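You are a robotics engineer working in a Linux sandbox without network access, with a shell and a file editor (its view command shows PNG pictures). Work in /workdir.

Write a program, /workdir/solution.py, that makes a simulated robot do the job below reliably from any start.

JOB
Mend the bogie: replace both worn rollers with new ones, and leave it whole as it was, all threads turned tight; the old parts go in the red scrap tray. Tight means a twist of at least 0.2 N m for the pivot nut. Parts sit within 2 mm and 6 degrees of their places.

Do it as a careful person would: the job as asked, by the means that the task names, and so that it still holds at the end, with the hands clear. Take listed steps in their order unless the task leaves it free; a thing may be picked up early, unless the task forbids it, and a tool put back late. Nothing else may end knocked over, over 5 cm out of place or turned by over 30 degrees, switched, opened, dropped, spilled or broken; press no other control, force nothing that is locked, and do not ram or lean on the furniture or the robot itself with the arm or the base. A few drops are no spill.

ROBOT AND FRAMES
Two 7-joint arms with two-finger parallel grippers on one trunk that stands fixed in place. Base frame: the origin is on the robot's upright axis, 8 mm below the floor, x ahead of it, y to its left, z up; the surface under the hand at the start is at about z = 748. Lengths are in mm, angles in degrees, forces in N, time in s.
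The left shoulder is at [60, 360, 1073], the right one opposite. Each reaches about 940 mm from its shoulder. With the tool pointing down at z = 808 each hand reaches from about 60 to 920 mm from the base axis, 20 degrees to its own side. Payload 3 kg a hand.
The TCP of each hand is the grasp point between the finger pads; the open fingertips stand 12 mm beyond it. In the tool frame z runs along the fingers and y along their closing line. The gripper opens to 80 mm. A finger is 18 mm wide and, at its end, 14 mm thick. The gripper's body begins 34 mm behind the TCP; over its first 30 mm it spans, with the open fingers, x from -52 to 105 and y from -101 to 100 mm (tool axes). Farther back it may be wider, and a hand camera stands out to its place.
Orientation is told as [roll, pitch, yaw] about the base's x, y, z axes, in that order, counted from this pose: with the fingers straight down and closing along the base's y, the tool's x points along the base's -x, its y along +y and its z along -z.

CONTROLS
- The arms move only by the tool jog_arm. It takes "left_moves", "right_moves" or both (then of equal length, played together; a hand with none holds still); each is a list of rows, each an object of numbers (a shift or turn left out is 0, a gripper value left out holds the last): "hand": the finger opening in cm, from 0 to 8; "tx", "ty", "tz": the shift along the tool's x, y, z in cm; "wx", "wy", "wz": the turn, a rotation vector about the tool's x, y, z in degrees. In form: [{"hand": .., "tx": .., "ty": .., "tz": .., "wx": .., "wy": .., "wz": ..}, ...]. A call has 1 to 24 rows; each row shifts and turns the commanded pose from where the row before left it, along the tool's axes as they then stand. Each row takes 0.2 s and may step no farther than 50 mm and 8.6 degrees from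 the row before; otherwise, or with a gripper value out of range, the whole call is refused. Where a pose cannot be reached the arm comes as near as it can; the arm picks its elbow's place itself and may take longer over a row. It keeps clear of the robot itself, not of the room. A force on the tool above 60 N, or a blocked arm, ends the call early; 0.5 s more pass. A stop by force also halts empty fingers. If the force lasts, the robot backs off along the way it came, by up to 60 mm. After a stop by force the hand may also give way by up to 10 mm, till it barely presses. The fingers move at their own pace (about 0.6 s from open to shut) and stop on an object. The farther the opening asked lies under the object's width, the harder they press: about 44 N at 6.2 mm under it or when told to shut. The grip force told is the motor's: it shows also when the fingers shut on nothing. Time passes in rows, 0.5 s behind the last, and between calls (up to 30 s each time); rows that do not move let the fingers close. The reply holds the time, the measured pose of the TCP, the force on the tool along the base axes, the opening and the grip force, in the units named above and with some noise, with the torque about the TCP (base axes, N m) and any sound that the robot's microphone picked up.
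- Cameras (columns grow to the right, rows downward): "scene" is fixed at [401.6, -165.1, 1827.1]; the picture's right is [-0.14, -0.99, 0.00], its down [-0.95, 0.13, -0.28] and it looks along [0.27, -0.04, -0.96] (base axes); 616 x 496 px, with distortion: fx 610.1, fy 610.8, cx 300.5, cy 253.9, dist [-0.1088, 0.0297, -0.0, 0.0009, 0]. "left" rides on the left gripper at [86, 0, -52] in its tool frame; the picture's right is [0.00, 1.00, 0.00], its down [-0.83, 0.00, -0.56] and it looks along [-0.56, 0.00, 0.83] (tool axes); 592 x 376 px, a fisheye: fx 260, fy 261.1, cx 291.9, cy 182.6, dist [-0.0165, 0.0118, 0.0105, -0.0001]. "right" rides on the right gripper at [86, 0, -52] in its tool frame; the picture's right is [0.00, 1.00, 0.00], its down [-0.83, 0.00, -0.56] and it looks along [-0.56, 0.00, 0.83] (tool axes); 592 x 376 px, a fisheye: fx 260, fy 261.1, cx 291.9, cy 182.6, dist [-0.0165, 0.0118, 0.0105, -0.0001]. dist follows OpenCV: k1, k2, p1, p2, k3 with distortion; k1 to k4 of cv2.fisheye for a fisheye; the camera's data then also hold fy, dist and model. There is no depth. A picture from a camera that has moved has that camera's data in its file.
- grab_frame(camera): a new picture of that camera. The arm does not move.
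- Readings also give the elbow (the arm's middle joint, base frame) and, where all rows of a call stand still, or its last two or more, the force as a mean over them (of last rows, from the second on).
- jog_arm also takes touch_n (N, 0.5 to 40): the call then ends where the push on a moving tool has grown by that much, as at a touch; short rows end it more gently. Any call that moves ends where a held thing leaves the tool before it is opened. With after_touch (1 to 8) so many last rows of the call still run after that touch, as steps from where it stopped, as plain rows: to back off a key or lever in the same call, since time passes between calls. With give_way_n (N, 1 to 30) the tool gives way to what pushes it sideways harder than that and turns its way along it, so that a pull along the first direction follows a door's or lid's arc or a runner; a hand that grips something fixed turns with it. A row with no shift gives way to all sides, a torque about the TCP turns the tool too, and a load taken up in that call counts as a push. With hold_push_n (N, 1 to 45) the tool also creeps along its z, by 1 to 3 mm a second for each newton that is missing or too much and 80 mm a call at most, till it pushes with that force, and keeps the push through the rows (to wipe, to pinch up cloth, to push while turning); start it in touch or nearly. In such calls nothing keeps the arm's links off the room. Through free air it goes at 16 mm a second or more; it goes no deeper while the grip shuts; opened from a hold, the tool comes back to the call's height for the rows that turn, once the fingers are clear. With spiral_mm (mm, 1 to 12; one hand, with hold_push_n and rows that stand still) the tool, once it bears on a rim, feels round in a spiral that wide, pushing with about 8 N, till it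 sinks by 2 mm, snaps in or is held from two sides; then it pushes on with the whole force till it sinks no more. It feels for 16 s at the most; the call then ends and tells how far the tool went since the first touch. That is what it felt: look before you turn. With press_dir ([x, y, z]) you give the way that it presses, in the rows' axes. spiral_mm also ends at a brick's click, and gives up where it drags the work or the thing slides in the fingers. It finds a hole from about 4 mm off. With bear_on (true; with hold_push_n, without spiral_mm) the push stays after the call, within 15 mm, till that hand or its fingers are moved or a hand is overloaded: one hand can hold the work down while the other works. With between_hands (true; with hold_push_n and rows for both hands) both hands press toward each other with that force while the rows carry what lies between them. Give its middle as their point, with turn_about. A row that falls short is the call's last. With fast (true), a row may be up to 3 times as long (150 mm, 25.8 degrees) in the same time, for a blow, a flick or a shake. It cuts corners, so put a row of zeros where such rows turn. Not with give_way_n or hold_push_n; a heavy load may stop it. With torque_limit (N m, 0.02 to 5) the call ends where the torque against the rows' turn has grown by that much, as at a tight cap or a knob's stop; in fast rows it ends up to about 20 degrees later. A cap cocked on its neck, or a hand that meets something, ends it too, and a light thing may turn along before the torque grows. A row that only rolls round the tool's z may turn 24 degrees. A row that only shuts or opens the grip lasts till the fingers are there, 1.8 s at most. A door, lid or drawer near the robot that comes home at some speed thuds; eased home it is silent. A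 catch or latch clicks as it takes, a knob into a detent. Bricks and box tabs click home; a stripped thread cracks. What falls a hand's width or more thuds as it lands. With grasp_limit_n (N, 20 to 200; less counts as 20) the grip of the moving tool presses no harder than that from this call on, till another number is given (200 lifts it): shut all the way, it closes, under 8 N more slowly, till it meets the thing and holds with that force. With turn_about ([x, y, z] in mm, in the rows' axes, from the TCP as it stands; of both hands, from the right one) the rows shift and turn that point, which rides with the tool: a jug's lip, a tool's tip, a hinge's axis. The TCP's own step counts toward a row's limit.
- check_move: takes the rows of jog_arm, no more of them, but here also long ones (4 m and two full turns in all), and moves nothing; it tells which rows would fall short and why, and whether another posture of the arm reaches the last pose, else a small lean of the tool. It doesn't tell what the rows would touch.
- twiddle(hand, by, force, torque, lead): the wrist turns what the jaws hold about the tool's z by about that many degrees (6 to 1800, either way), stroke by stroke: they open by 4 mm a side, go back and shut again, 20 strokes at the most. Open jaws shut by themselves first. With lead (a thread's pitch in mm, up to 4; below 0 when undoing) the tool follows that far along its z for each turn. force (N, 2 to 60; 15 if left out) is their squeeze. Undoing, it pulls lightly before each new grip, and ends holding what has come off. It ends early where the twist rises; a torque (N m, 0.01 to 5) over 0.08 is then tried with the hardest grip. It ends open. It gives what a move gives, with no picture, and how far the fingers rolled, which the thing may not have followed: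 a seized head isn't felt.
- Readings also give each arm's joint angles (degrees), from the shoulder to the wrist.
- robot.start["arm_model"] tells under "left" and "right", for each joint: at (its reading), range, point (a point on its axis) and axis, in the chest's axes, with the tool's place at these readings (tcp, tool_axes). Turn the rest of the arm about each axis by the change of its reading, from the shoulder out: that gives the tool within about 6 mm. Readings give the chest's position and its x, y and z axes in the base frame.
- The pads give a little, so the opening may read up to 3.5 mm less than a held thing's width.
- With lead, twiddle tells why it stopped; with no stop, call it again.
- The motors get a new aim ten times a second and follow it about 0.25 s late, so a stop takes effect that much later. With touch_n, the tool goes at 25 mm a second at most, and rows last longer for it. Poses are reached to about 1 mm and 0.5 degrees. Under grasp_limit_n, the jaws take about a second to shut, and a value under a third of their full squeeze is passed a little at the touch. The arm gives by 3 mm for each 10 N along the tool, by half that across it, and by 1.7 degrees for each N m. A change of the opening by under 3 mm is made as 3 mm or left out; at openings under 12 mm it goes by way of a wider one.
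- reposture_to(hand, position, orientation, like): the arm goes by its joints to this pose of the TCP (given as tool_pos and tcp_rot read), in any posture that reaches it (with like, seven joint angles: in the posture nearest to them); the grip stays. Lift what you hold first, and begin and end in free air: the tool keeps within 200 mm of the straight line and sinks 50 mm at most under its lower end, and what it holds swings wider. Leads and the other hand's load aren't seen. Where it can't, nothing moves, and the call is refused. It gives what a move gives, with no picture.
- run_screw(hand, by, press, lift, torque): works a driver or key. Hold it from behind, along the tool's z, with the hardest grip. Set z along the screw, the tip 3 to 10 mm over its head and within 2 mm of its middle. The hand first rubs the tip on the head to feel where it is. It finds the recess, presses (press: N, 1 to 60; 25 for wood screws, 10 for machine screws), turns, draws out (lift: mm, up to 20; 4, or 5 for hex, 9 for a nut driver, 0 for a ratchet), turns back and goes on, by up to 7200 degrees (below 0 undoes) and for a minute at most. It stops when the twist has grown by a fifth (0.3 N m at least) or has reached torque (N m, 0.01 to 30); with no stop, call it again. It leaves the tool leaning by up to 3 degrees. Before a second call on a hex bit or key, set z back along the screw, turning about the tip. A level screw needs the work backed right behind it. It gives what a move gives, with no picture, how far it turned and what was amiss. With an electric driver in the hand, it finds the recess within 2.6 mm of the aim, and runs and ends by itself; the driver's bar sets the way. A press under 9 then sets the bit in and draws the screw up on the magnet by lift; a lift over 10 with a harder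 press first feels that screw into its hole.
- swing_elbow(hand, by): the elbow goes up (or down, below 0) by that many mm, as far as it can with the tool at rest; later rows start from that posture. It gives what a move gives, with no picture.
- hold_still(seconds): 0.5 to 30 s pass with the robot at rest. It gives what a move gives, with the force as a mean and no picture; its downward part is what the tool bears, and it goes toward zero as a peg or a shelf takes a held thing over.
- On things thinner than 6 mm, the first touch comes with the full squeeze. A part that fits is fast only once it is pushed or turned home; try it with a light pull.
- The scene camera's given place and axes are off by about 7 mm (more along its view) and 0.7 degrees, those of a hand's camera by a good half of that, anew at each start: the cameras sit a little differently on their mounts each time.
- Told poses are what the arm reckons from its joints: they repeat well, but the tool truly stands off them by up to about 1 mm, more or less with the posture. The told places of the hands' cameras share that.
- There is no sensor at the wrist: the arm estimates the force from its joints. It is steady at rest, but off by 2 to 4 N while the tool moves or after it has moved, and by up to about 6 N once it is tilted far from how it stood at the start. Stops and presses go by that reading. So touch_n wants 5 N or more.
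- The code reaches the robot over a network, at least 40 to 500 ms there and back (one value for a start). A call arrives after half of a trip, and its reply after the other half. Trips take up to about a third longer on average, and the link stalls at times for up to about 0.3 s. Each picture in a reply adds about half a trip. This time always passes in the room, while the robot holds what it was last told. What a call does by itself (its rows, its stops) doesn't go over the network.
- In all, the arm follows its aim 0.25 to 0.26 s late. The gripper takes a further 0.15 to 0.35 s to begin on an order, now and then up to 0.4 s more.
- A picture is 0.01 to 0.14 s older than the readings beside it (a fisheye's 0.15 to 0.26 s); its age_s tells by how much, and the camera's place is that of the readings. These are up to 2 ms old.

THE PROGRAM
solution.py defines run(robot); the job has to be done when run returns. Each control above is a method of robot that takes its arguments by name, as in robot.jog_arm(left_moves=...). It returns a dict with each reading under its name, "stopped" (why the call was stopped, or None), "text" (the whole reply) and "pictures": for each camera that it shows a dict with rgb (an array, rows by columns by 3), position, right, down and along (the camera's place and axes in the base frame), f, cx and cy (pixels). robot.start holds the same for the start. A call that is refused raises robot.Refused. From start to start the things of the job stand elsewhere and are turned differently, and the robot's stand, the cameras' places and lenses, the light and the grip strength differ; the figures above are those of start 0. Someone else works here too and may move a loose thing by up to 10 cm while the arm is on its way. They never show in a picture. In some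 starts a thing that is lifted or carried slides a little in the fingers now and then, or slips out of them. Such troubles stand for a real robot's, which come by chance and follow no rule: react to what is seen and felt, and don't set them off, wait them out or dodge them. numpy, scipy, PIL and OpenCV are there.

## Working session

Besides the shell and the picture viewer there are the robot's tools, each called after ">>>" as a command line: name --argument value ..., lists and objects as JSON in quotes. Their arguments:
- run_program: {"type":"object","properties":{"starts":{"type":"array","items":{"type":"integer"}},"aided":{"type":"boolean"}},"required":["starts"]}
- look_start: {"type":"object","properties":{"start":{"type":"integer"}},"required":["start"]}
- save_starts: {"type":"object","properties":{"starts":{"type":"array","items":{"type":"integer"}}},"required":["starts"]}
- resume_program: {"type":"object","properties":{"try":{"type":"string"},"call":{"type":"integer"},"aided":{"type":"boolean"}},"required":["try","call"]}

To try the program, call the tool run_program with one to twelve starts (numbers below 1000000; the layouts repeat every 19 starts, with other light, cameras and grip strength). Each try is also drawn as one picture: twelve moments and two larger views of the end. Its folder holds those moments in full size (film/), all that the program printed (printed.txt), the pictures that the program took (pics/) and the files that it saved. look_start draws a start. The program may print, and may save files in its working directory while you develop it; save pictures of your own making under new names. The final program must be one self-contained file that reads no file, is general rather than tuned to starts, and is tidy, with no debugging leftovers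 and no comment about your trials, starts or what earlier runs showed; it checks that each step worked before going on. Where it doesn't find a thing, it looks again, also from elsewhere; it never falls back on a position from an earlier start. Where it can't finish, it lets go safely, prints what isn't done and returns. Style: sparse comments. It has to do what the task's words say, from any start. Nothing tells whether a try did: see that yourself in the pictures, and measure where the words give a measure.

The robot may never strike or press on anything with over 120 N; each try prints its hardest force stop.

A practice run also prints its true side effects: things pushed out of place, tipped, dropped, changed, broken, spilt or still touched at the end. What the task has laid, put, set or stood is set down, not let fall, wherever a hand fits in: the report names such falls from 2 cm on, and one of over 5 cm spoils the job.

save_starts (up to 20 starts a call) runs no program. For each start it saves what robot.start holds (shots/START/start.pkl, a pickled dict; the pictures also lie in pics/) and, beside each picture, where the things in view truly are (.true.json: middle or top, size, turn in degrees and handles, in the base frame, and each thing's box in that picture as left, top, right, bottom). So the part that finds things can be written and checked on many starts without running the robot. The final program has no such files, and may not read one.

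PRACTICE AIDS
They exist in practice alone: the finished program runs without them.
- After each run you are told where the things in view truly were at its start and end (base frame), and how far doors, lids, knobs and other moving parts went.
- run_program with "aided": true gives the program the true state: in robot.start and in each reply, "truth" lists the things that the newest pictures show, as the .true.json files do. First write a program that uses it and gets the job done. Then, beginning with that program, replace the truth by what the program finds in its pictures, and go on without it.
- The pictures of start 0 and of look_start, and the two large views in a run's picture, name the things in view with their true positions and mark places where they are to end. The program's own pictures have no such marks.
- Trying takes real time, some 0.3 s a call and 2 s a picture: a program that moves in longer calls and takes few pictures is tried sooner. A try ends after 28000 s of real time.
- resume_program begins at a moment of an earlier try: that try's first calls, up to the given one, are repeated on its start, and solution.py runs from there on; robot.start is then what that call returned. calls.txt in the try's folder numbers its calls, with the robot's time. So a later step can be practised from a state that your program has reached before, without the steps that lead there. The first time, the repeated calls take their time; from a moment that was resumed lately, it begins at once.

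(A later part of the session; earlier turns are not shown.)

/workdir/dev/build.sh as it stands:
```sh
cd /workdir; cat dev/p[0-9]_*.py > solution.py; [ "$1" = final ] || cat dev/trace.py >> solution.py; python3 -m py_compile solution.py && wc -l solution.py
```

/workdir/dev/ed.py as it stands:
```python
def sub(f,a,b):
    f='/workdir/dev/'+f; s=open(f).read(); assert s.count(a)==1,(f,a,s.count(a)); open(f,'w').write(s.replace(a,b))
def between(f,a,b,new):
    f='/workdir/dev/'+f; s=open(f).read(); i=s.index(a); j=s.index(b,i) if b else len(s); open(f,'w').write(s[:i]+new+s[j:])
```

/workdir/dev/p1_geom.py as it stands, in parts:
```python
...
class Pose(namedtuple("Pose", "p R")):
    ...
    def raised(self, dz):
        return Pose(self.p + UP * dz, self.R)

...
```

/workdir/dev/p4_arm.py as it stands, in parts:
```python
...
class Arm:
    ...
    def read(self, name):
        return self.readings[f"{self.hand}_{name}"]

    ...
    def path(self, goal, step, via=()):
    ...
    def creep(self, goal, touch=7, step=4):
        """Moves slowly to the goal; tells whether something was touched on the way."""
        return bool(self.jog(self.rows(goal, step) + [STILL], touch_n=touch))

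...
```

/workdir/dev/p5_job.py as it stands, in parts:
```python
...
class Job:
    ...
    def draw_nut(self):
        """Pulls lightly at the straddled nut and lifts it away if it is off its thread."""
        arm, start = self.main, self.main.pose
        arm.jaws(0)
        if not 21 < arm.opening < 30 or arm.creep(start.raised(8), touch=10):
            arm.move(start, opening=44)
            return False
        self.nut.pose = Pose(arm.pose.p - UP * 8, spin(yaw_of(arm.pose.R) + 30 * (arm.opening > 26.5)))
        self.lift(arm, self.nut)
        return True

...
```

>>> resume_program --try "060_start714" --call 55 --aided true

```text
start 714: the program ran to its end; ended at 236 s after 8 calls; force stops 0; side effects: lr nut is still touched; picture: runs/061_start714/film.png
truly, at the start (base frame, mm): side plate middle [760.0, -116.0, 839.0], turned -94.0 degrees; new roller middle [651.0, -13.0, 765.0], turned -66.0 degrees; new roller middle [764.0, 181.0, 765.0], turned 65.0 degrees; pivot nut middle [760.0, -116.0, 854.0], turned -16.0 degrees; worn roller middle [764.0, -68.0, 803.0], turned -94.0 degrees; worn roller middle [756.0, -164.0, 803.0], turned -94.0 degrees; red scrap tray top [758.0, -337.0, 739.0], turned -94.0 degrees; red steel tray middle [758.0, -337.0, 753.0], turned -94.0 degrees
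truly, at the end (base frame, mm): side plate middle [760.0, -116.0, 839.0], turned -94.0 degrees; new roller middle [651.0, -13.0, 765.0], turned -66.0 degrees; new roller middle [764.0, 181.0, 765.0], turned 65.0 degrees; pivot nut middle [760.0, -116.0, 868.0], turned -16.0 degrees; worn roller middle [764.0, -68.0, 803.0], turned -94.0 degrees; worn roller middle [756.0, -164.0, 803.0], turned -94.0 degrees; red scrap tray top [758.0, -337.0, 739.0], turned -94.0 degrees; red steel tray middle [758.0, -337.0, 753.0], turned -94.0 degrees; wheel leaflet middle [1031.0, -220.0, 867.0], turned -85.0 degrees
stopped in row 3 (right hand): the force on the tool changed by as much as was asked; the commanded pose now lies on the row's line, as far along as the tool got [('right_tool_pos', [759.8, -116.9, 871.1]), ('right_tcp_rot', [0.1, 0.0, 44.5]), ('right_force', [0.2, 0.9, 0.6]), ('right_ft_torque', [0.03, -0.07, -0.06]), ('right_gripper_width', 24.7), ('right_gripper_force', 32.8)]
 [0.03, -0.07, -0.06]
right_gripper_width: 24.7
right_gripper_force: 32.8
right_joint angles: [13.2, 47.9, 8.1, 76.5, -7.1, 56.2, -21.9]
right_elbow: [338.9, -283.0, 1224.0]
right joints allow a turn about the tool's z of: [160.0, -200.0]
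chest position: [-0.1, 0.1, 1072.9]
chest axes: [[1.0, 0.0, 0.0], [0.0, 1.0, 0.0], [0.0, 0.0, 1.0]]
stopped in row 3 (right hand): the force on the tool changed by as much as was asked; the commanded pose now lies on the row's line, as far along as the tool got
None [759.8, -116.9, 871.1] [0.6, 1.4, 0.4] 24.3
None [759.8, -116.9, 871.1] [0.0, 1.2, -1.3] 24.3
None [760.2, -117.1, 873.5] [-0.1, -0.4, -0.4] 24.3
None [760.1, -117.1, 873.2] [-0.1, -0.4, -0.4] 24.3
None [759.8, -116.7, 874.0] [0.3, -0.6, -0.2] 24.3
None [759.8, -116.7, 874.0] [0.0, -0.7, -0.3] 24.3
None [759.9, -117.1, 874.6] [-0.1, -0.8, -0.6] 24.3
None [759.7, -116.7, 875.8] [0.1, -0.8, -0.5] 24.3
```

>>> resume_program --try "060_start714" --call 54 --aided true

```text
start 714: the program ran to its end; ended at 234 s after 8 calls; force stops 0; side effects: lr nut is still touched; picture: runs/062_start714/film.png
truly, at the start (base frame, mm): side plate middle [760.0, -116.0, 839.0], turned -94.0 degrees; new roller middle [651.0, -13.0, 765.0], turned -66.0 degrees; new roller middle [764.0, 181.0, 765.0], turned 65.0 degrees; pivot nut middle [760.0, -116.0, 854.0], turned -16.0 degrees; worn roller middle [764.0, -68.0, 803.0], turned -94.0 degrees; worn roller middle [756.0, -164.0, 803.0], turned -94.0 degrees; red scrap tray top [758.0, -337.0, 739.0], turned -94.0 degrees; red steel tray middle [758.0, -337.0, 753.0], turned -94.0 degrees
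truly, at the end (base frame, mm): side plate middle [760.0, -116.0, 839.0], turned -94.0 degrees; new roller middle [651.0, -13.0, 765.0], turned -66.0 degrees; new roller middle [764.0, 181.0, 765.0], turned 65.0 degrees; pivot nut middle [760.0, -116.0, 867.0], turned -16.0 degrees; worn roller middle [764.0, -68.0, 803.0], turned -94.0 degrees; worn roller middle [756.0, -164.0, 803.0], turned -94.0 degrees; red scrap tray top [758.0, -337.0, 739.0], turned -94.0 degrees; red steel tray middle [758.0, -337.0, 753.0], turned -94.0 degrees; wheel leaflet middle [1031.0, -220.0, 867.0], turned -85.0 degrees
None [('right_tool_pos', [759.8, -116.9, 871.2]), ('right_tcp_rot', [0.1, -0.1, 44.5]), ('right_force', [0.3, -0.7, 2.3]), ('right_mean force', [0.11, -0.43, 2.48]), ('right_ft_torque', [0.09, -0.12, -0.1]), ('right_gripper_width', 24.3), ('right_gripper_force', 33.0)]
396.9]
right_tool_pos: [759.8, -116.9, 871.2]
right_tcp_rot: [0.1, -0.1, 44.5]
right_force: [0.3, -0.7, 2.3]
right_mean force: [0.11, -0.43, 2.48]
right_ft_torque: [0.09, -0.12, -0.1]
right_gripper_width: 24.3
right_gripper_force: 33.0
right_joint angles: [13.2, 47.8, 8.1, 76.6, -7.1, 56.0, -21.8]
right_elbow: [338.9, -283.1, 1224.9]
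right joints allow a turn about the tool's z of: [160.0, -200.0]
chest position: [-0.1, 0.1, 1072.9]
chest axes: [[1.0, 0.0, 0.0], [0.0, 1.0, 0.0], [0.0, 0.0, 1.0]]
None [759.8, -116.9, 871.2] [0.2, -0.8, 2.6] 24.3
None [759.8, -116.9, 871.2] [0.4, -0.9, 2.4] 24.3
None [759.8, -116.9, 871.2] [-0.1, -0.3, -0.1] 24.3
None [759.8, -116.9, 871.3] [-0.4, -0.1, -0.6] 24.3
None [759.9, -116.7, 873.2] [-0.7, -1.1, 0.9] 24.3
None [759.9, -116.9, 874.0] [-0.9, -0.3, 0.8] 24.3
None [759.9, -116.9, 874.0] [-0.6, -0.3, 1.0] 24.3
None [759.7, -117.1, 874.9] [-0.7, 0.1, 0.8] 24.3
```

>>> resume_program --try "060_start714" --call 67 --aided true

```text
start 714: the program ran to its end; ended at 329 s after 8 calls; force stops 0; side effects: lr nut is still touched; picture: runs/063_start714/film.png
truly, at the start (base frame, mm): side plate middle [760.0, -116.0, 839.0], turned -94.0 degrees; new roller middle [651.0, -13.0, 765.0], turned -66.0 degrees; new roller middle [764.0, 181.0, 765.0], turned 65.0 degrees; pivot nut middle [760.0, -116.0, 854.0], turned -16.0 degrees; worn roller middle [764.0, -68.0, 803.0], turned -94.0 degrees; worn roller middle [756.0, -164.0, 803.0], turned -94.0 degrees; red scrap tray top [758.0, -337.0, 739.0], turned -94.0 degrees; red steel tray middle [758.0, -337.0, 753.0], turned -94.0 degrees
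truly, at the end (base frame, mm): side plate middle [760.0, -116.0, 839.0], turned -94.0 degrees; new roller middle [651.0, -13.0, 765.0], turned -66.0 degrees; new roller middle [764.0, 181.0, 765.0], turned 65.0 degrees; pivot nut middle [760.0, -116.0, 867.0], turned -14.0 degrees; worn roller middle [764.0, -68.0, 803.0], turned -94.0 degrees; worn roller middle [756.0, -164.0, 803.0], turned -94.0 degrees; red scrap tray top [758.0, -337.0, 739.0], turned -94.0 degrees; red steel tray middle [758.0, -337.0, 753.0], turned -94.0 degrees; wheel leaflet middle [1031.0, -220.0, 867.0], turned -85.0 degrees
stopped in row 3 (right hand): the force on the tool changed by as much as was asked; the commanded pose now lies on the row's line, as far along as the tool got [('right_tool_pos', [760.3, -116.9, 871.4]), ('right_tcp_rot', [-0.3, -0.2, 46.3]), ('right_force', [-2.7, 0.4, 2.2]), ('right_ft_torque', [0.1, -0.14, -0.14]), ('right_gripper_width', 24.7), ('right_gripper_force', 32.8)]
 -0.14, -0.14]
right_gripper_width: 24.7
right_gripper_force: 32.8
right_joint angles: [13.3, 47.7, 8.1, 76.8, -7.5, 55.7, -23.4]
right_elbow: [337.9, -282.0, 1225.0]
right joints allow a turn about the tool's z of: [160.0, -200.0]
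chest position: [-0.2, 0.1, 1072.9]
chest axes: [[1.0, 0.0, 0.0001], [0.0, 1.0, 0.0], [-0.0001, 0.0, 1.0]]
stopped in row 3 (right hand): the force on the tool changed by as much as was asked; the commanded pose now lies on the row's line, as far along as the tool got
None [759.7, -116.7, 870.9] [-2.8, 0.4, 1.5] 24.3
None [759.7, -116.7, 870.9] [-4.0, -0.7, 0.3] 24.3
None [760.4, -116.8, 874.1] [-3.7, -1.6, -1.7] 24.3
None [760.2, -116.8, 871.9] [-1.5, -1.3, 0.1] 24.3
None [760.4, -116.8, 873.0] [-0.5, -1.0, -0.7] 24.3
None [760.4, -116.8, 872.9] [-0.6, -0.7, -0.4] 24.3
None [760.4, -116.7, 874.0] [-0.7, -0.8, -0.6] 24.3
None [760.2, -117.0, 874.7] [-0.9, -1.0, -0.7] 24.3
```

```bash
cd /workdir && python3 - <<'EOF'
import glob,re
n=0;st=0
for f in sorted(glob.glob('runs/0[2-5]*/trace.txt')):
    L=open(f).read().split('\n')
    for i,l in enumerate(L):
        if "'touch_n': 10" in l:
            n+=1
            if 'STOP' in l:
                st+=1; g=[x for x in L[:i] if 'see_nut' in x][-1]
                c=lambda s:re.sub(r' q\[[^]]*\]','',s)[:130]
                print(f[5:-10],g[:22],'|',c(L[i-2])[:30],'|',c(L[i-1]),'|',c(l))
print(n,st)
EOF
for d in runs/05[2369]_* runs/060_*; do grep -c twiddle $d/calls.txt; done | sort -n | uniq -c
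```

```text
021_start18 -- see_nut gap 11.4 [7 | 51   jog_arm t234 r [773.1 -21 | 52   jog_arm t236 r [772.7 -218.6 875.9] [0.2 0.5 45.1] w24.3 F[-3 3 1]   | 53   jog_arm t237 r [772.7 -218.6 875.9] [0.2 0.4 45.1] w24.3 F[-1 2 0] {'touch_n': 10} STOP r 3: touch
021_start27 -- see_nut gap 8.4 [76 | 44   twiddle t191 r [769.1 -12 | 45   jog_arm t192 r [769.1 -121.1 891.9] [0.1 0.1 -136.4] w24.4 F[1 -0 -4]   | 46   jog_arm t194 r [769.0 -121.1 900.4] [0.1 0.1 -136.4] w0.0 F[1 1 -4] {'touch_n': 10} STOP r 4: the held thing left the tool
021_start27 -- see_nut gap 11.9 [7 | 55   jog_arm t210 r [769.4 -12 | 56   jog_arm t212 r [769.5 -121.1 886.7] [-0.1 0.1 35.3] w24.4 F[2 -2 -0]   | 57   jog_arm t213 r [769.5 -121.1 886.7] [-0.1 0.1 35.3] w24.4 F[1 -1 -0] {'touch_n': 10} STOP r 3: touch
028_start37 -- see_nut gap 11.0 [7 | 54   jog_arm t247 r [771.9 -22 | 55   jog_arm t249 r [772.1 -220.5 876.5] [0.1 0.1 47.3] w24.5 F[2 -0 1]   | 56   jog_arm t250 r [772.1 -220.5 876.5] [0.1 0.2 47.3] w24.5 F[2 -0 1] {'touch_n': 10} STOP r 3: touch
036_start208 -- see_nut gap 11.2 [7 | 52   jog_arm t227 r [771.6 -21 | 53   jog_arm t228 r [771.5 -219.3 874.8] [0.0 0.1 39.2] w24.4 F[-1 -1 1]   | 54   jog_arm t230 r [771.5 -219.3 874.8] [0.0 0.1 39.2] w24.4 F[-0 -1 0] {'touch_n': 10} STOP r 3: touch
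039_start18 -- see_nut gap 11.1 [7 | 55   jog_arm t242 r [772.2 -21 | 56   jog_arm t244 r [772.2 -218.8 876.0] [0.3 0.3 45.2] w24.3 F[2 2 0]   | 57   jog_arm t245 r [772.2 -218.8 876.0] [0.3 0.3 45.2] w24.3 F[1 2 1] {'touch_n': 10} STOP r 3: touch
051_start417 -- see_nut gap 11.0 [7 | 51   jog_arm t246 r [771.9 -21 | 52   jog_arm t248 r [772.2 -218.8 876.3] [0.0 0.1 37.8] w24.2 F[-1 -1 -0]   | 53   jog_arm t249 r [772.2 -218.8 876.3] [0.0 0.1 37.4] w24.2 F[-2 -2 0] {'touch_n': 10} STOP r 3: touch
133 7
      2 3
      1 4
     29 5
     20 6
      7 7
      1 12
```

```bash
cd /workdir && cat > solution.py <<'EOF'
def run(robot):
    def show(tag,o): print(tag,(o['stopped'] or '')[:22],o['right_tool_pos'],o['right_tcp_rot'],o['right_force'],o['right_gripper_width'])
    show('start',robot.start)
    for k in range(2): show('fast',robot.jog_arm(right_moves=[{'tz':-0.4}]*2+[{'tx':0}],touch_n=10))
    show('1mm',robot.jog_arm(right_moves=[{'tz':-0.1}]*8+[{'tx':0}],touch_n=10))
    show('.5mm',robot.jog_arm(right_moves=[{'tz':-0.05}]*16+[{'tx':0}],touch_n=10))
    show('twist',robot.jog_arm(right_moves=[{'tz':-0.1,'wz':-5}]*8+[{'tx':0}],touch_n=10))
EOF
```

```text
(no output)
```

>>> resume_program --try "060_start714" --call 54 --aided true

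```text
start 714: the program ran to its end; ended at 236 s after 5 calls; force stops 0; side effects: lr nut is still touched; picture: runs/064_start714/film.png
truly, at the start (base frame, mm): side plate middle [760.0, -116.0, 839.0], turned -94.0 degrees; new roller middle [651.0, -13.0, 765.0], turned -66.0 degrees; new roller middle [764.0, 181.0, 765.0], turned 65.0 degrees; pivot nut middle [760.0, -116.0, 854.0], turned -16.0 degrees; worn roller middle [764.0, -68.0, 803.0], turned -94.0 degrees; worn roller middle [756.0, -164.0, 803.0], turned -94.0 degrees; red scrap tray top [758.0, -337.0, 739.0], turned -94.0 degrees; red steel tray middle [758.0, -337.0, 753.0], turned -94.0 degrees
truly, at the end (base frame, mm): side plate middle [760.0, -116.0, 839.0], turned -94.0 degrees; new roller middle [651.0, -13.0, 765.0], turned -66.0 degrees; new roller middle [764.0, 181.0, 765.0], turned 65.0 degrees; pivot nut middle [759.0, -116.0, 887.0], turned 25.0 degrees; worn roller middle [764.0, -68.0, 803.0], turned -94.0 degrees; worn roller middle [756.0, -164.0, 803.0], turned -94.0 degrees; red scrap tray top [758.0, -337.0, 739.0], turned -94.0 degrees; red steel tray middle [758.0, -337.0, 753.0], turned -94.0 degrees; wheel leaflet middle [1031.0, -220.0, 867.0], turned -85.0 degrees
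start  [759.8, -116.9, 871.2] [0.1, -0.1, 44.5] [0.3, -0.7, 2.3] 24.3
fast stopped in row 3 (righ [759.8, -116.9, 871.2] [0.1, 0.0, 44.5] [0.2, 0.9, 0.6] 24.7
fast stopped in row 3 (righ [759.8, -116.9, 871.1] [0.1, -0.1, 44.5] [1.0, 0.5, 0.8] 24.7
1mm  [759.3, -116.8, 879.7] [0.1, -0.1, 44.5] [0.3, -1.1, -0.3] 24.3
.5mm  [759.4, -116.8, 887.3] [0.1, -0.1, 44.5] [-1.0, -0.6, -0.1] 24.3
twist  [759.2, -116.9, 894.8] [0.0, 0.1, 84.7] [-0.4, 0.2, 0.0] 24.3
```

>>> resume_program --try "060_start714" --call 67 --aided true

```text
start 714: the program ran to its end; ended at 330 s after 5 calls; force stops 0; side effects: lr nut is still touched; picture: runs/065_start714/film.png
truly, at the start (base frame, mm): side plate middle [760.0, -116.0, 839.0], turned -94.0 degrees; new roller middle [651.0, -13.0, 765.0], turned -66.0 degrees; new roller middle [764.0, 181.0, 765.0], turned 65.0 degrees; pivot nut middle [760.0, -116.0, 854.0], turned -16.0 degrees; worn roller middle [764.0, -68.0, 803.0], turned -94.0 degrees; worn roller middle [756.0, -164.0, 803.0], turned -94.0 degrees; red scrap tray top [758.0, -337.0, 739.0], turned -94.0 degrees; red steel tray middle [758.0, -337.0, 753.0], turned -94.0 degrees
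truly, at the end (base frame, mm): side plate middle [760.0, -116.0, 839.0], turned -94.0 degrees; new roller middle [651.0, -13.0, 765.0], turned -66.0 degrees; new roller middle [764.0, 181.0, 765.0], turned 65.0 degrees; pivot nut middle [759.0, -117.0, 888.0], turned 26.0 degrees; worn roller middle [764.0, -68.0, 803.0], turned -94.0 degrees; worn roller middle [756.0, -164.0, 803.0], turned -94.0 degrees; red scrap tray top [758.0, -337.0, 739.0], turned -94.0 degrees; red steel tray middle [758.0, -337.0, 753.0], turned -94.0 degrees; wheel leaflet middle [1031.0, -220.0, 867.0], turned -85.0 degrees
start stopped in row 3 (righ [760.3, -116.9, 871.4] [-0.3, -0.2, 46.3] [-2.7, 0.4, 2.2] 24.7
fast stopped in row 3 (righ [759.8, -116.5, 870.8] [-0.3, -0.1, 46.3] [0.3, -0.4, 0.8] 24.7
fast stopped in row 3 (righ [759.8, -116.5, 870.8] [-0.3, -0.1, 46.4] [-1.1, 0.0, 1.0] 24.7
1mm  [759.1, -116.7, 878.8] [-0.3, -0.1, 46.4] [0.1, -0.5, -1.0] 24.3
.5mm  [759.5, -116.8, 887.3] [-0.3, -0.1, 46.4] [-0.9, -0.1, -0.4] 24.3
twist  [759.4, -117.1, 895.5] [-0.4, 0.1, 86.5] [-1.8, -0.2, 0.4] 24.3
```

```bash
cd /workdir && cat > solution.py <<'EOF'
def run(robot):
    def show(tag,o): print(tag,(o['stopped'] or '')[:70],o['right_tool_pos'],o['right_tcp_rot'],o['right_force'],o['right_gripper_width'])
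    show('start',robot.start)
    for k in range(2): show('1mm',robot.jog_arm(right_moves=[{'tz':-0.1}]*8+[{'tx':0}],touch_n=10))
EOF
python3 - <<'EOF'
import sys; sys.path.insert(0,'/workdir/dev')
from ed import *
sub('p5_job.py','arm.creep(start.raised(8), touch=10)','arm.creep(start.raised(8), touch=10, step=1)')
EOF
```

```text
(no output)
```

>>> resume_program --try "051_start417" --call 52 --aided true

```text
start 417: the program ran to its end; ended at 252 s after 2 calls; force stops 0; side effects: lr nut is still touched; picture: runs/066_start417/film.png
truly, at the start (base frame, mm): side plate middle [772.0, -219.0, 844.0], turned -95.0 degrees; new roller middle [770.0, -64.0, 770.0], turned -120.0 degrees; new roller middle [836.0, 40.0, 770.0], turned 162.0 degrees; pivot nut middle [772.0, -219.0, 858.0], turned 138.0 degrees; worn roller middle [776.0, -171.0, 808.0], turned -95.0 degrees; worn roller middle [767.0, -267.0, 808.0], turned -95.0 degrees; red scrap tray top [767.0, -439.0, 744.0], turned -95.0 degrees
truly, at the end (base frame, mm): side plate middle [772.0, -219.0, 844.0], turned -95.0 degrees; new roller middle [770.0, -64.0, 770.0], turned -120.0 degrees; new roller middle [836.0, 40.0, 770.0], turned 162.0 degrees; pivot nut middle [772.0, -219.0, 868.0], turned 98.0 degrees; worn roller middle [776.0, -171.0, 808.0], turned -95.0 degrees; worn roller middle [767.0, -267.0, 808.0], turned -95.0 degrees; red scrap tray top [767.0, -439.0, 744.0], turned -95.0 degrees; wheel leaflet middle [1028.0, -240.0, 873.0], turned -93.0 degrees; red steel tray middle [767.0, -439.0, 758.0], turned -95.0 degrees
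start  [772.1, -218.7, 876.1] [0.0, 0.1, 37.8] [-1.2, -1.3, -0.1] 24.2
1mm stopped in row 6 (right hand): the force on the tool changed by as muc [772.1, -218.7, 876.1] [0.0, 0.1, 37.8] [-2.4, -1.5, -0.1] 24.2
1mm stopped in row 6 (right hand): the force on the tool changed by as muc [772.1, -218.7, 876.1] [0.0, 0.1, 37.8] [-3.0, -1.5, -0.3] 24.2
```

```bash
cd /workdir && sh dev/build.sh final && awk 'length>120' solution.py; grep -n "open(\|pickle\|truth\|INJECT" solution.py; mkdir -p dev/bak11 && cp dev/p[0-9]_*.py dev/bak11/ && cp solution.py dev/final_067.py; md5sum solution.py; diff dev/final_059.py solution.py
```

```text
1591 solution.py
60d8300344339cba3cd27d9d2591ebef  solution.py
1476c1476
<         if not 21 < arm.opening < 30 or arm.creep(start.raised(8), touch=10):
---
>         if not 21 < arm.opening < 30 or arm.creep(start.raised(8), touch=10, step=1):
```

>>> run_program --starts '[800,801,802,803,804,805,806,807,808,809,810,811]'

```text
start 800: the program ran to its end; ended at 752 s after 248 calls; force stops 0; side effects: none; picture: runs/067_start800/film.png
truly, at the start (base frame, mm): side plate middle [775.0, -38.0, 834.0], turned -96.0 degrees; new roller middle [699.0, 157.0, 760.0], turned 174.0 degrees; new roller middle [824.0, 199.0, 760.0], turned -71.0 degrees; pivot nut middle [775.0, -38.0, 847.0], turned -2.0 degrees; worn roller middle [781.0, 10.0, 798.0], turned -96.0 degrees; worn roller middle [770.0, -86.0, 798.0], turned -96.0 degrees; red scrap tray top [766.0, -258.0, 734.0], turned -96.0 degrees
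truly, at the end (base frame, mm): side plate middle [775.0, -38.0, 834.0], turned -96.0 degrees; new roller middle [770.0, -86.0, 798.0], turned -178.0 degrees; new roller middle [781.0, 9.0, 798.0], turned -108.0 degrees; pivot nut middle [775.0, -38.0, 847.0], turned -111.0 degrees; worn roller middle [774.0, -206.0, 764.0], turned -111.0 degrees; worn roller middle [761.0, -312.0, 764.0], turned -81.0 degrees; red scrap tray top [766.0, -258.0, 734.0], turned -96.0 degrees
The bogie is mended.

start 801: the program ran to its end; ended at 774 s after 282 calls; force stops 0; side effects: none; picture: runs/067_start801/film.png
truly, at the start (base frame, mm): side plate middle [778.0, 70.0, 841.0], turned -84.0 degrees; new roller middle [620.0, 100.0, 767.0], turned 15.0 degrees; new roller middle [671.0, 337.0, 767.0], turned 16.0 degrees; pivot nut middle [778.0, 70.0, 854.0], turned -84.0 degrees; worn roller middle [773.0, 118.0, 805.0], turned -84.0 degrees; worn roller middle [782.0, 22.0, 805.0], turned -84.0 degrees; red scrap tray top [814.0, -148.0, 741.0], turned -84.0 degrees; red steel tray middle [814.0, -148.0, 755.0], turned -84.0 degrees
truly, at the end (base frame, mm): side plate middle [778.0, 70.0, 841.0], turned -85.0 degrees; new roller middle [773.0, 117.0, 805.0], turned 5.0 degrees; new roller middle [782.0, 22.0, 805.0], turned -23.0 degrees; pivot nut middle [778.0, 70.0, 854.0], turned -46.0 degrees; worn roller middle [771.0, -90.0, 771.0], turned -70.0 degrees; worn roller middle [819.0, -202.0, 771.0], turned -85.0 degrees; red scrap tray top [814.0, -148.0, 741.0], turned -85.0 degrees
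The bogie is mended.

start 802: the program ran to its end; ended at 712 s after 240 calls; force stops 0; side effects: none; picture: runs/067_start802/film.png
truly, at the start (base frame, mm): side plate middle [738.0, -128.0, 835.0], turned -96.0 degrees; new roller middle [692.0, 14.0, 761.0], turned 65.0 degrees; new roller middle [812.0, 175.0, 761.0], turned 118.0 degrees; pivot nut middle [738.0, -128.0, 851.0], turned 132.0 degrees; worn roller middle [743.0, -80.0, 799.0], turned -96.0 degrees; worn roller middle [732.0, -176.0, 799.0], turned -96.0 degrees; red scrap tray top [729.0, -348.0, 735.0], turned -96.0 degrees; red steel tray middle [729.0, -348.0, 749.0], turned -96.0 degrees
truly, at the end (base frame, mm): side plate middle [738.0, -128.0, 835.0], turned -96.0 degrees; new roller middle [732.0, -176.0, 799.0], turned 43.0 degrees; new roller middle [743.0, -80.0, 799.0], turned 66.0 degrees; pivot nut middle [738.0, -128.0, 848.0], turned 124.0 degrees; worn roller middle [735.0, -296.0, 765.0], turned -97.0 degrees; worn roller middle [723.0, -400.0, 765.0], turned -111.0 degrees; red scrap tray top [729.0, -348.0, 735.0], turned -96.0 degrees; red steel tray middle [729.0, -348.0, 749.0], turned -96.0 degrees
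The bogie is mended.

start 803: the program ran to its end; ended at 809 s after 266 calls; force stops 0; side effects: none; picture: runs/067_start803/film.png
truly, at the start (base frame, mm): side plate middle [762.0, -30.0, 843.0], turned -93.0 degrees; new roller middle [846.0, 232.0, 769.0], turned -14.0 degrees; new roller middle [715.0, 267.0, 769.0], turned -160.0 degrees; pivot nut middle [762.0, -30.0, 860.0], turned -172.0 degrees; worn roller middle [764.0, 18.0, 807.0], turned -93.0 degrees; worn roller middle [759.0, -78.0, 807.0], turned -93.0 degrees; red scrap tray top [766.0, -250.0, 743.0], turned -93.0 degrees; red steel tray middle [766.0, -250.0, 757.0], turned -93.0 degrees
truly, at the end (base frame, mm): side plate middle [761.0, -30.0, 843.0], turned -93.0 degrees; new roller middle [764.0, 18.0, 807.0], turned -62.0 degrees; new roller middle [760.0, -78.0, 807.0], turned 36.0 degrees; pivot nut middle [762.0, -30.0, 856.0], turned -105.0 degrees; worn roller middle [768.0, -199.0, 773.0], turned -108.0 degrees; worn roller middle [764.0, -303.0, 773.0], turned -78.0 degrees; red scrap tray top [766.0, -250.0, 743.0], turned -93.0 degrees
The bogie is mended.

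start 804: the program ran to its end; ended at 784 s after 290 calls; force stops 0; side effects: none; picture: runs/067_start804/film.png
truly, at the start (base frame, mm): side plate middle [747.0, 51.0, 835.0], turned -86.0 degrees; new roller middle [763.0, 249.0, 761.0], turned -11.0 degrees; new roller middle [635.0, 297.0, 761.0], turned -10.0 degrees; pivot nut middle [747.0, 51.0, 849.0], turned 81.0 degrees; worn roller middle [743.0, 99.0, 799.0], turned -86.0 degrees; worn roller middle [750.0, 3.0, 799.0], turned -86.0 degrees; red scrap tray top [776.0, -167.0, 735.0], turned -86.0 degrees; red steel tray middle [776.0, -167.0, 749.0], turned -86.0 degrees
truly, at the end (base frame, mm): side plate middle [747.0, 51.0, 835.0], turned -86.0 degrees; new roller middle [744.0, 99.0, 799.0], turned -38.0 degrees; new roller middle [750.0, 3.0, 799.0], turned -36.0 degrees; pivot nut middle [747.0, 51.0, 848.0], turned -46.0 degrees; worn roller middle [772.0, -115.0, 765.0], turned -86.0 degrees; worn roller middle [781.0, -221.0, 765.0], turned -71.0 degrees; red scrap tray top [776.0, -167.0, 735.0], turned -86.0 degrees
The bogie is mended.

start 805: the program ran to its end; ended at 769 s after 246 calls; force stops 0; side effects: none; picture: runs/067_start805/film.png
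truly, at the start (base frame, mm): side plate middle [762.0, 68.0, 840.0], turned -87.0 degrees; new roller middle [852.0, 252.0, 766.0], turned 73.0 degrees; new roller middle [781.0, 410.0, 766.0], turned -165.0 degrees; pivot nut middle [762.0, 68.0, 853.0], turned -87.0 degrees; worn roller middle [760.0, 116.0, 804.0], turned -87.0 degrees; worn roller middle [764.0, 20.0, 804.0], turned -87.0 degrees; red scrap tray top [787.0, -151.0, 740.0], turned -87.0 degrees; red steel tray middle [787.0, -151.0, 754.0], turned -87.0 degrees
truly, at the end (base frame, mm): side plate middle [762.0, 68.0, 840.0], turned -87.0 degrees; new roller middle [760.0, 116.0, 804.0], turned 30.0 degrees; new roller middle [764.0, 20.0, 804.0], turned 138.0 degrees; pivot nut middle [762.0, 68.0, 853.0], turned 19.0 degrees; worn roller middle [785.0, -99.0, 770.0], turned -87.0 degrees; worn roller middle [791.0, -203.0, 770.0], turned -72.0 degrees; red scrap tray top [787.0, -151.0, 740.0], turned -87.0 degrees
The bogie is mended.

start 806: the program ran to its end; ended at 612 s after 218 calls; force stops 0; side effects: none; picture: runs/067_start806/film.png
truly, at the start (base frame, mm): side plate middle [769.0, -121.0, 853.0], turned -93.0 degrees; new roller middle [827.0, 204.0, 779.0], turned 91.0 degrees; new roller middle [615.0, -39.0, 779.0], turned -13.0 degrees; pivot nut middle [769.0, -121.0, 869.0], turned -168.0 degrees; worn roller middle [771.0, -73.0, 817.0], turned -93.0 degrees; worn roller middle [766.0, -169.0, 817.0], turned -93.0 degrees; red scrap tray top [773.0, -341.0, 753.0], turned -93.0 degrees; red steel tray middle [773.0, -341.0, 767.0], turned -93.0 degrees
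truly, at the end (base frame, mm): side plate middle [769.0, -121.0, 853.0], turned -93.0 degrees; new roller middle [771.0, -73.0, 817.0], turned 58.0 degrees; new roller middle [767.0, -169.0, 817.0], turned -121.0 degrees; pivot nut middle [769.0, -121.0, 865.0], turned -164.0 degrees; worn roller middle [776.0, -289.0, 783.0], turned -93.0 degrees; worn roller middle [771.0, -396.0, 783.0], turned -108.0 degrees; red scrap tray top [773.0, -341.0, 753.0], turned -93.0 degrees; red steel tray middle [773.0, -341.0, 767.0], turned -93.0 degrees
The bogie is mended.

start 807: the program ran to its end; ended at 752 s after 279 calls; force stops 0; side effects: none; picture: runs/067_start807/film.png
truly, at the start (base frame, mm): side plate middle [775.0, -107.0, 835.0], turned -90.0 degrees; new roller middle [854.0, 125.0, 761.0], turned 106.0 degrees; new roller middle [668.0, -16.0, 761.0], turned -92.0 degrees; pivot nut middle [775.0, -107.0, 851.0], turned -169.0 degrees; worn roller middle [775.0, -59.0, 799.0], turned -90.0 degrees; worn roller middle [776.0, -155.0, 799.0], turned -90.0 degrees; red scrap tray top [791.0, -327.0, 735.0], turned -90.0 degrees; red steel tray middle [791.0, -327.0, 749.0], turned -90.0 degrees
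truly, at the end (base frame, mm): side plate middle [775.0, -107.0, 835.0], turned -90.0 degrees; new roller middle [776.0, -155.0, 799.0], turned 49.0 degrees; new roller middle [775.0, -58.0, 799.0], turned -47.0 degrees; pivot nut middle [775.0, -107.0, 847.0], turned -167.0 degrees; worn roller middle [792.0, -274.0, 765.0], turned -120.0 degrees; worn roller middle [791.0, -380.0, 765.0], turned -105.0 degrees; red scrap tray top [791.0, -327.0, 735.0], turned -90.0 degrees
The bogie is mended.

start 808: the program ran to its end; ended at 722 s after 231 calls; force stops 0; side effects: none; picture: runs/067_start808/film.png
truly, at the start (base frame, mm): side plate middle [797.0, -102.0, 853.0], turned -96.0 degrees; new roller middle [655.0, -99.0, 779.0], turned 64.0 degrees; new roller middle [738.0, 141.0, 779.0], turned 61.0 degrees; pivot nut middle [797.0, -102.0, 870.0], turned -106.0 degrees; worn roller middle [802.0, -54.0, 817.0], turned -96.0 degrees; worn roller middle [792.0, -149.0, 817.0], turned -96.0 degrees; red scrap tray top [788.0, -322.0, 753.0], turned -96.0 degrees
truly, at the end (base frame, mm): side plate middle [797.0, -102.0, 853.0], turned -96.0 degrees; new roller middle [802.0, -54.0, 817.0], turned 73.0 degrees; new roller middle [792.0, -149.0, 817.0], turned 70.0 degrees; pivot nut middle [797.0, -102.0, 866.0], turned -109.0 degrees; worn roller middle [794.0, -270.0, 783.0], turned -111.0 degrees; worn roller middle [787.0, -375.0, 783.0], turned -81.0 degrees; red scrap tray top [788.0, -322.0, 753.0], turned -96.0 degrees
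The bogie is mended.

start 809: the program ran to its end; ended at 662 s after 247 calls; force stops 0; side effects: none; picture: runs/067_start809/film.png
truly, at the start (base frame, mm): side plate middle [760.0, -116.0, 839.0], turned -94.0 degrees; new roller middle [651.0, -13.0, 765.0], turned -66.0 degrees; new roller middle [764.0, 181.0, 765.0], turned 65.0 degrees; pivot nut middle [760.0, -116.0, 854.0], turned -16.0 degrees; worn roller middle [764.0, -68.0, 803.0], turned -94.0 degrees; worn roller middle [756.0, -164.0, 803.0], turned -94.0 degrees; red scrap tray top [758.0, -337.0, 739.0], turned -94.0 degrees; red steel tray middle [758.0, -337.0, 753.0], turned -94.0 degrees
truly, at the end (base frame, mm): side plate middle [760.0, -117.0, 839.0], turned -94.0 degrees; new roller middle [757.0, -164.0, 803.0], turned -40.0 degrees; new roller middle [764.0, -68.0, 803.0], turned 31.0 degrees; pivot nut middle [760.0, -116.0, 851.0], turned -173.0 degrees; worn roller middle [763.0, -285.0, 769.0], turned -125.0 degrees; worn roller middle [756.0, -389.0, 769.0], turned -109.0 degrees; red scrap tray top [759.0, -337.0, 739.0], turned -94.0 degrees; red steel tray middle [759.0, -337.0, 753.0], turned -94.0 degrees
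The bogie is mended.

start 810: the program ran to its end; ended at 798 s after 268 calls; force stops 0; side effects: none; picture: runs/067_start810/film.png
truly, at the start (base frame, mm): side plate middle [768.0, -54.0, 851.0], turned -87.0 degrees; new roller middle [756.0, 102.0, 777.0], turned 79.0 degrees; new roller middle [749.0, 263.0, 777.0], turned 144.0 degrees; pivot nut middle [768.0, -54.0, 867.0], turned 78.0 degrees; worn roller middle [766.0, -6.0, 815.0], turned -87.0 degrees; worn roller middle [770.0, -102.0, 815.0], turned -87.0 degrees; red scrap tray top [793.0, -273.0, 751.0], turned -87.0 degrees
truly, at the end (base frame, mm): side plate middle [768.0, -53.0, 851.0], turned -88.0 degrees; new roller middle [766.0, -6.0, 815.0], turned 66.0 degrees; new roller middle [770.0, -102.0, 815.0], turned 147.0 degrees; pivot nut middle [768.0, -54.0, 864.0], turned 21.0 degrees; worn roller middle [791.0, -221.0, 781.0], turned -119.0 degrees; worn roller middle [798.0, -325.0, 781.0], turned -72.0 degrees; red scrap tray top [793.0, -273.0, 751.0], turned -87.0 degrees
The bogie is mended.

start 811: the program ran to its end; ended at 679 s after 243 calls; force stops 0; side effects: none; picture: runs/067_start811/film.png
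truly, at the start (base frame, mm): side plate middle [768.0, -119.0, 839.0], turned -97.0 degrees; new roller middle [866.0, -32.0, 765.0], turned -17.0 degrees; new roller middle [710.0, 183.0, 765.0], turned -158.0 degrees; pivot nut middle [768.0, -119.0, 854.0], turned 64.0 degrees; worn roller middle [773.0, -71.0, 803.0], turned -97.0 degrees; worn roller middle [762.0, -167.0, 803.0], turned -97.0 degrees; red scrap tray top [757.0, -339.0, 739.0], turned -97.0 degrees
truly, at the end (base frame, mm): side plate middle [768.0, -119.0, 839.0], turned -97.0 degrees; new roller middle [762.0, -167.0, 803.0], turned 40.0 degrees; new roller middle [773.0, -71.0, 803.0], turned 166.0 degrees; pivot nut middle [768.0, -119.0, 851.0], turned -50.0 degrees; worn roller middle [762.0, -289.0, 769.0], turned -96.0 degrees; worn roller middle [753.0, -392.0, 769.0], turned -112.0 degrees; red scrap tray top [758.0, -339.0, 739.0], turned -97.0 degrees; red steel tray middle [758.0, -339.0, 753.0], turned -97.0 degrees
The bogie is mended.
```

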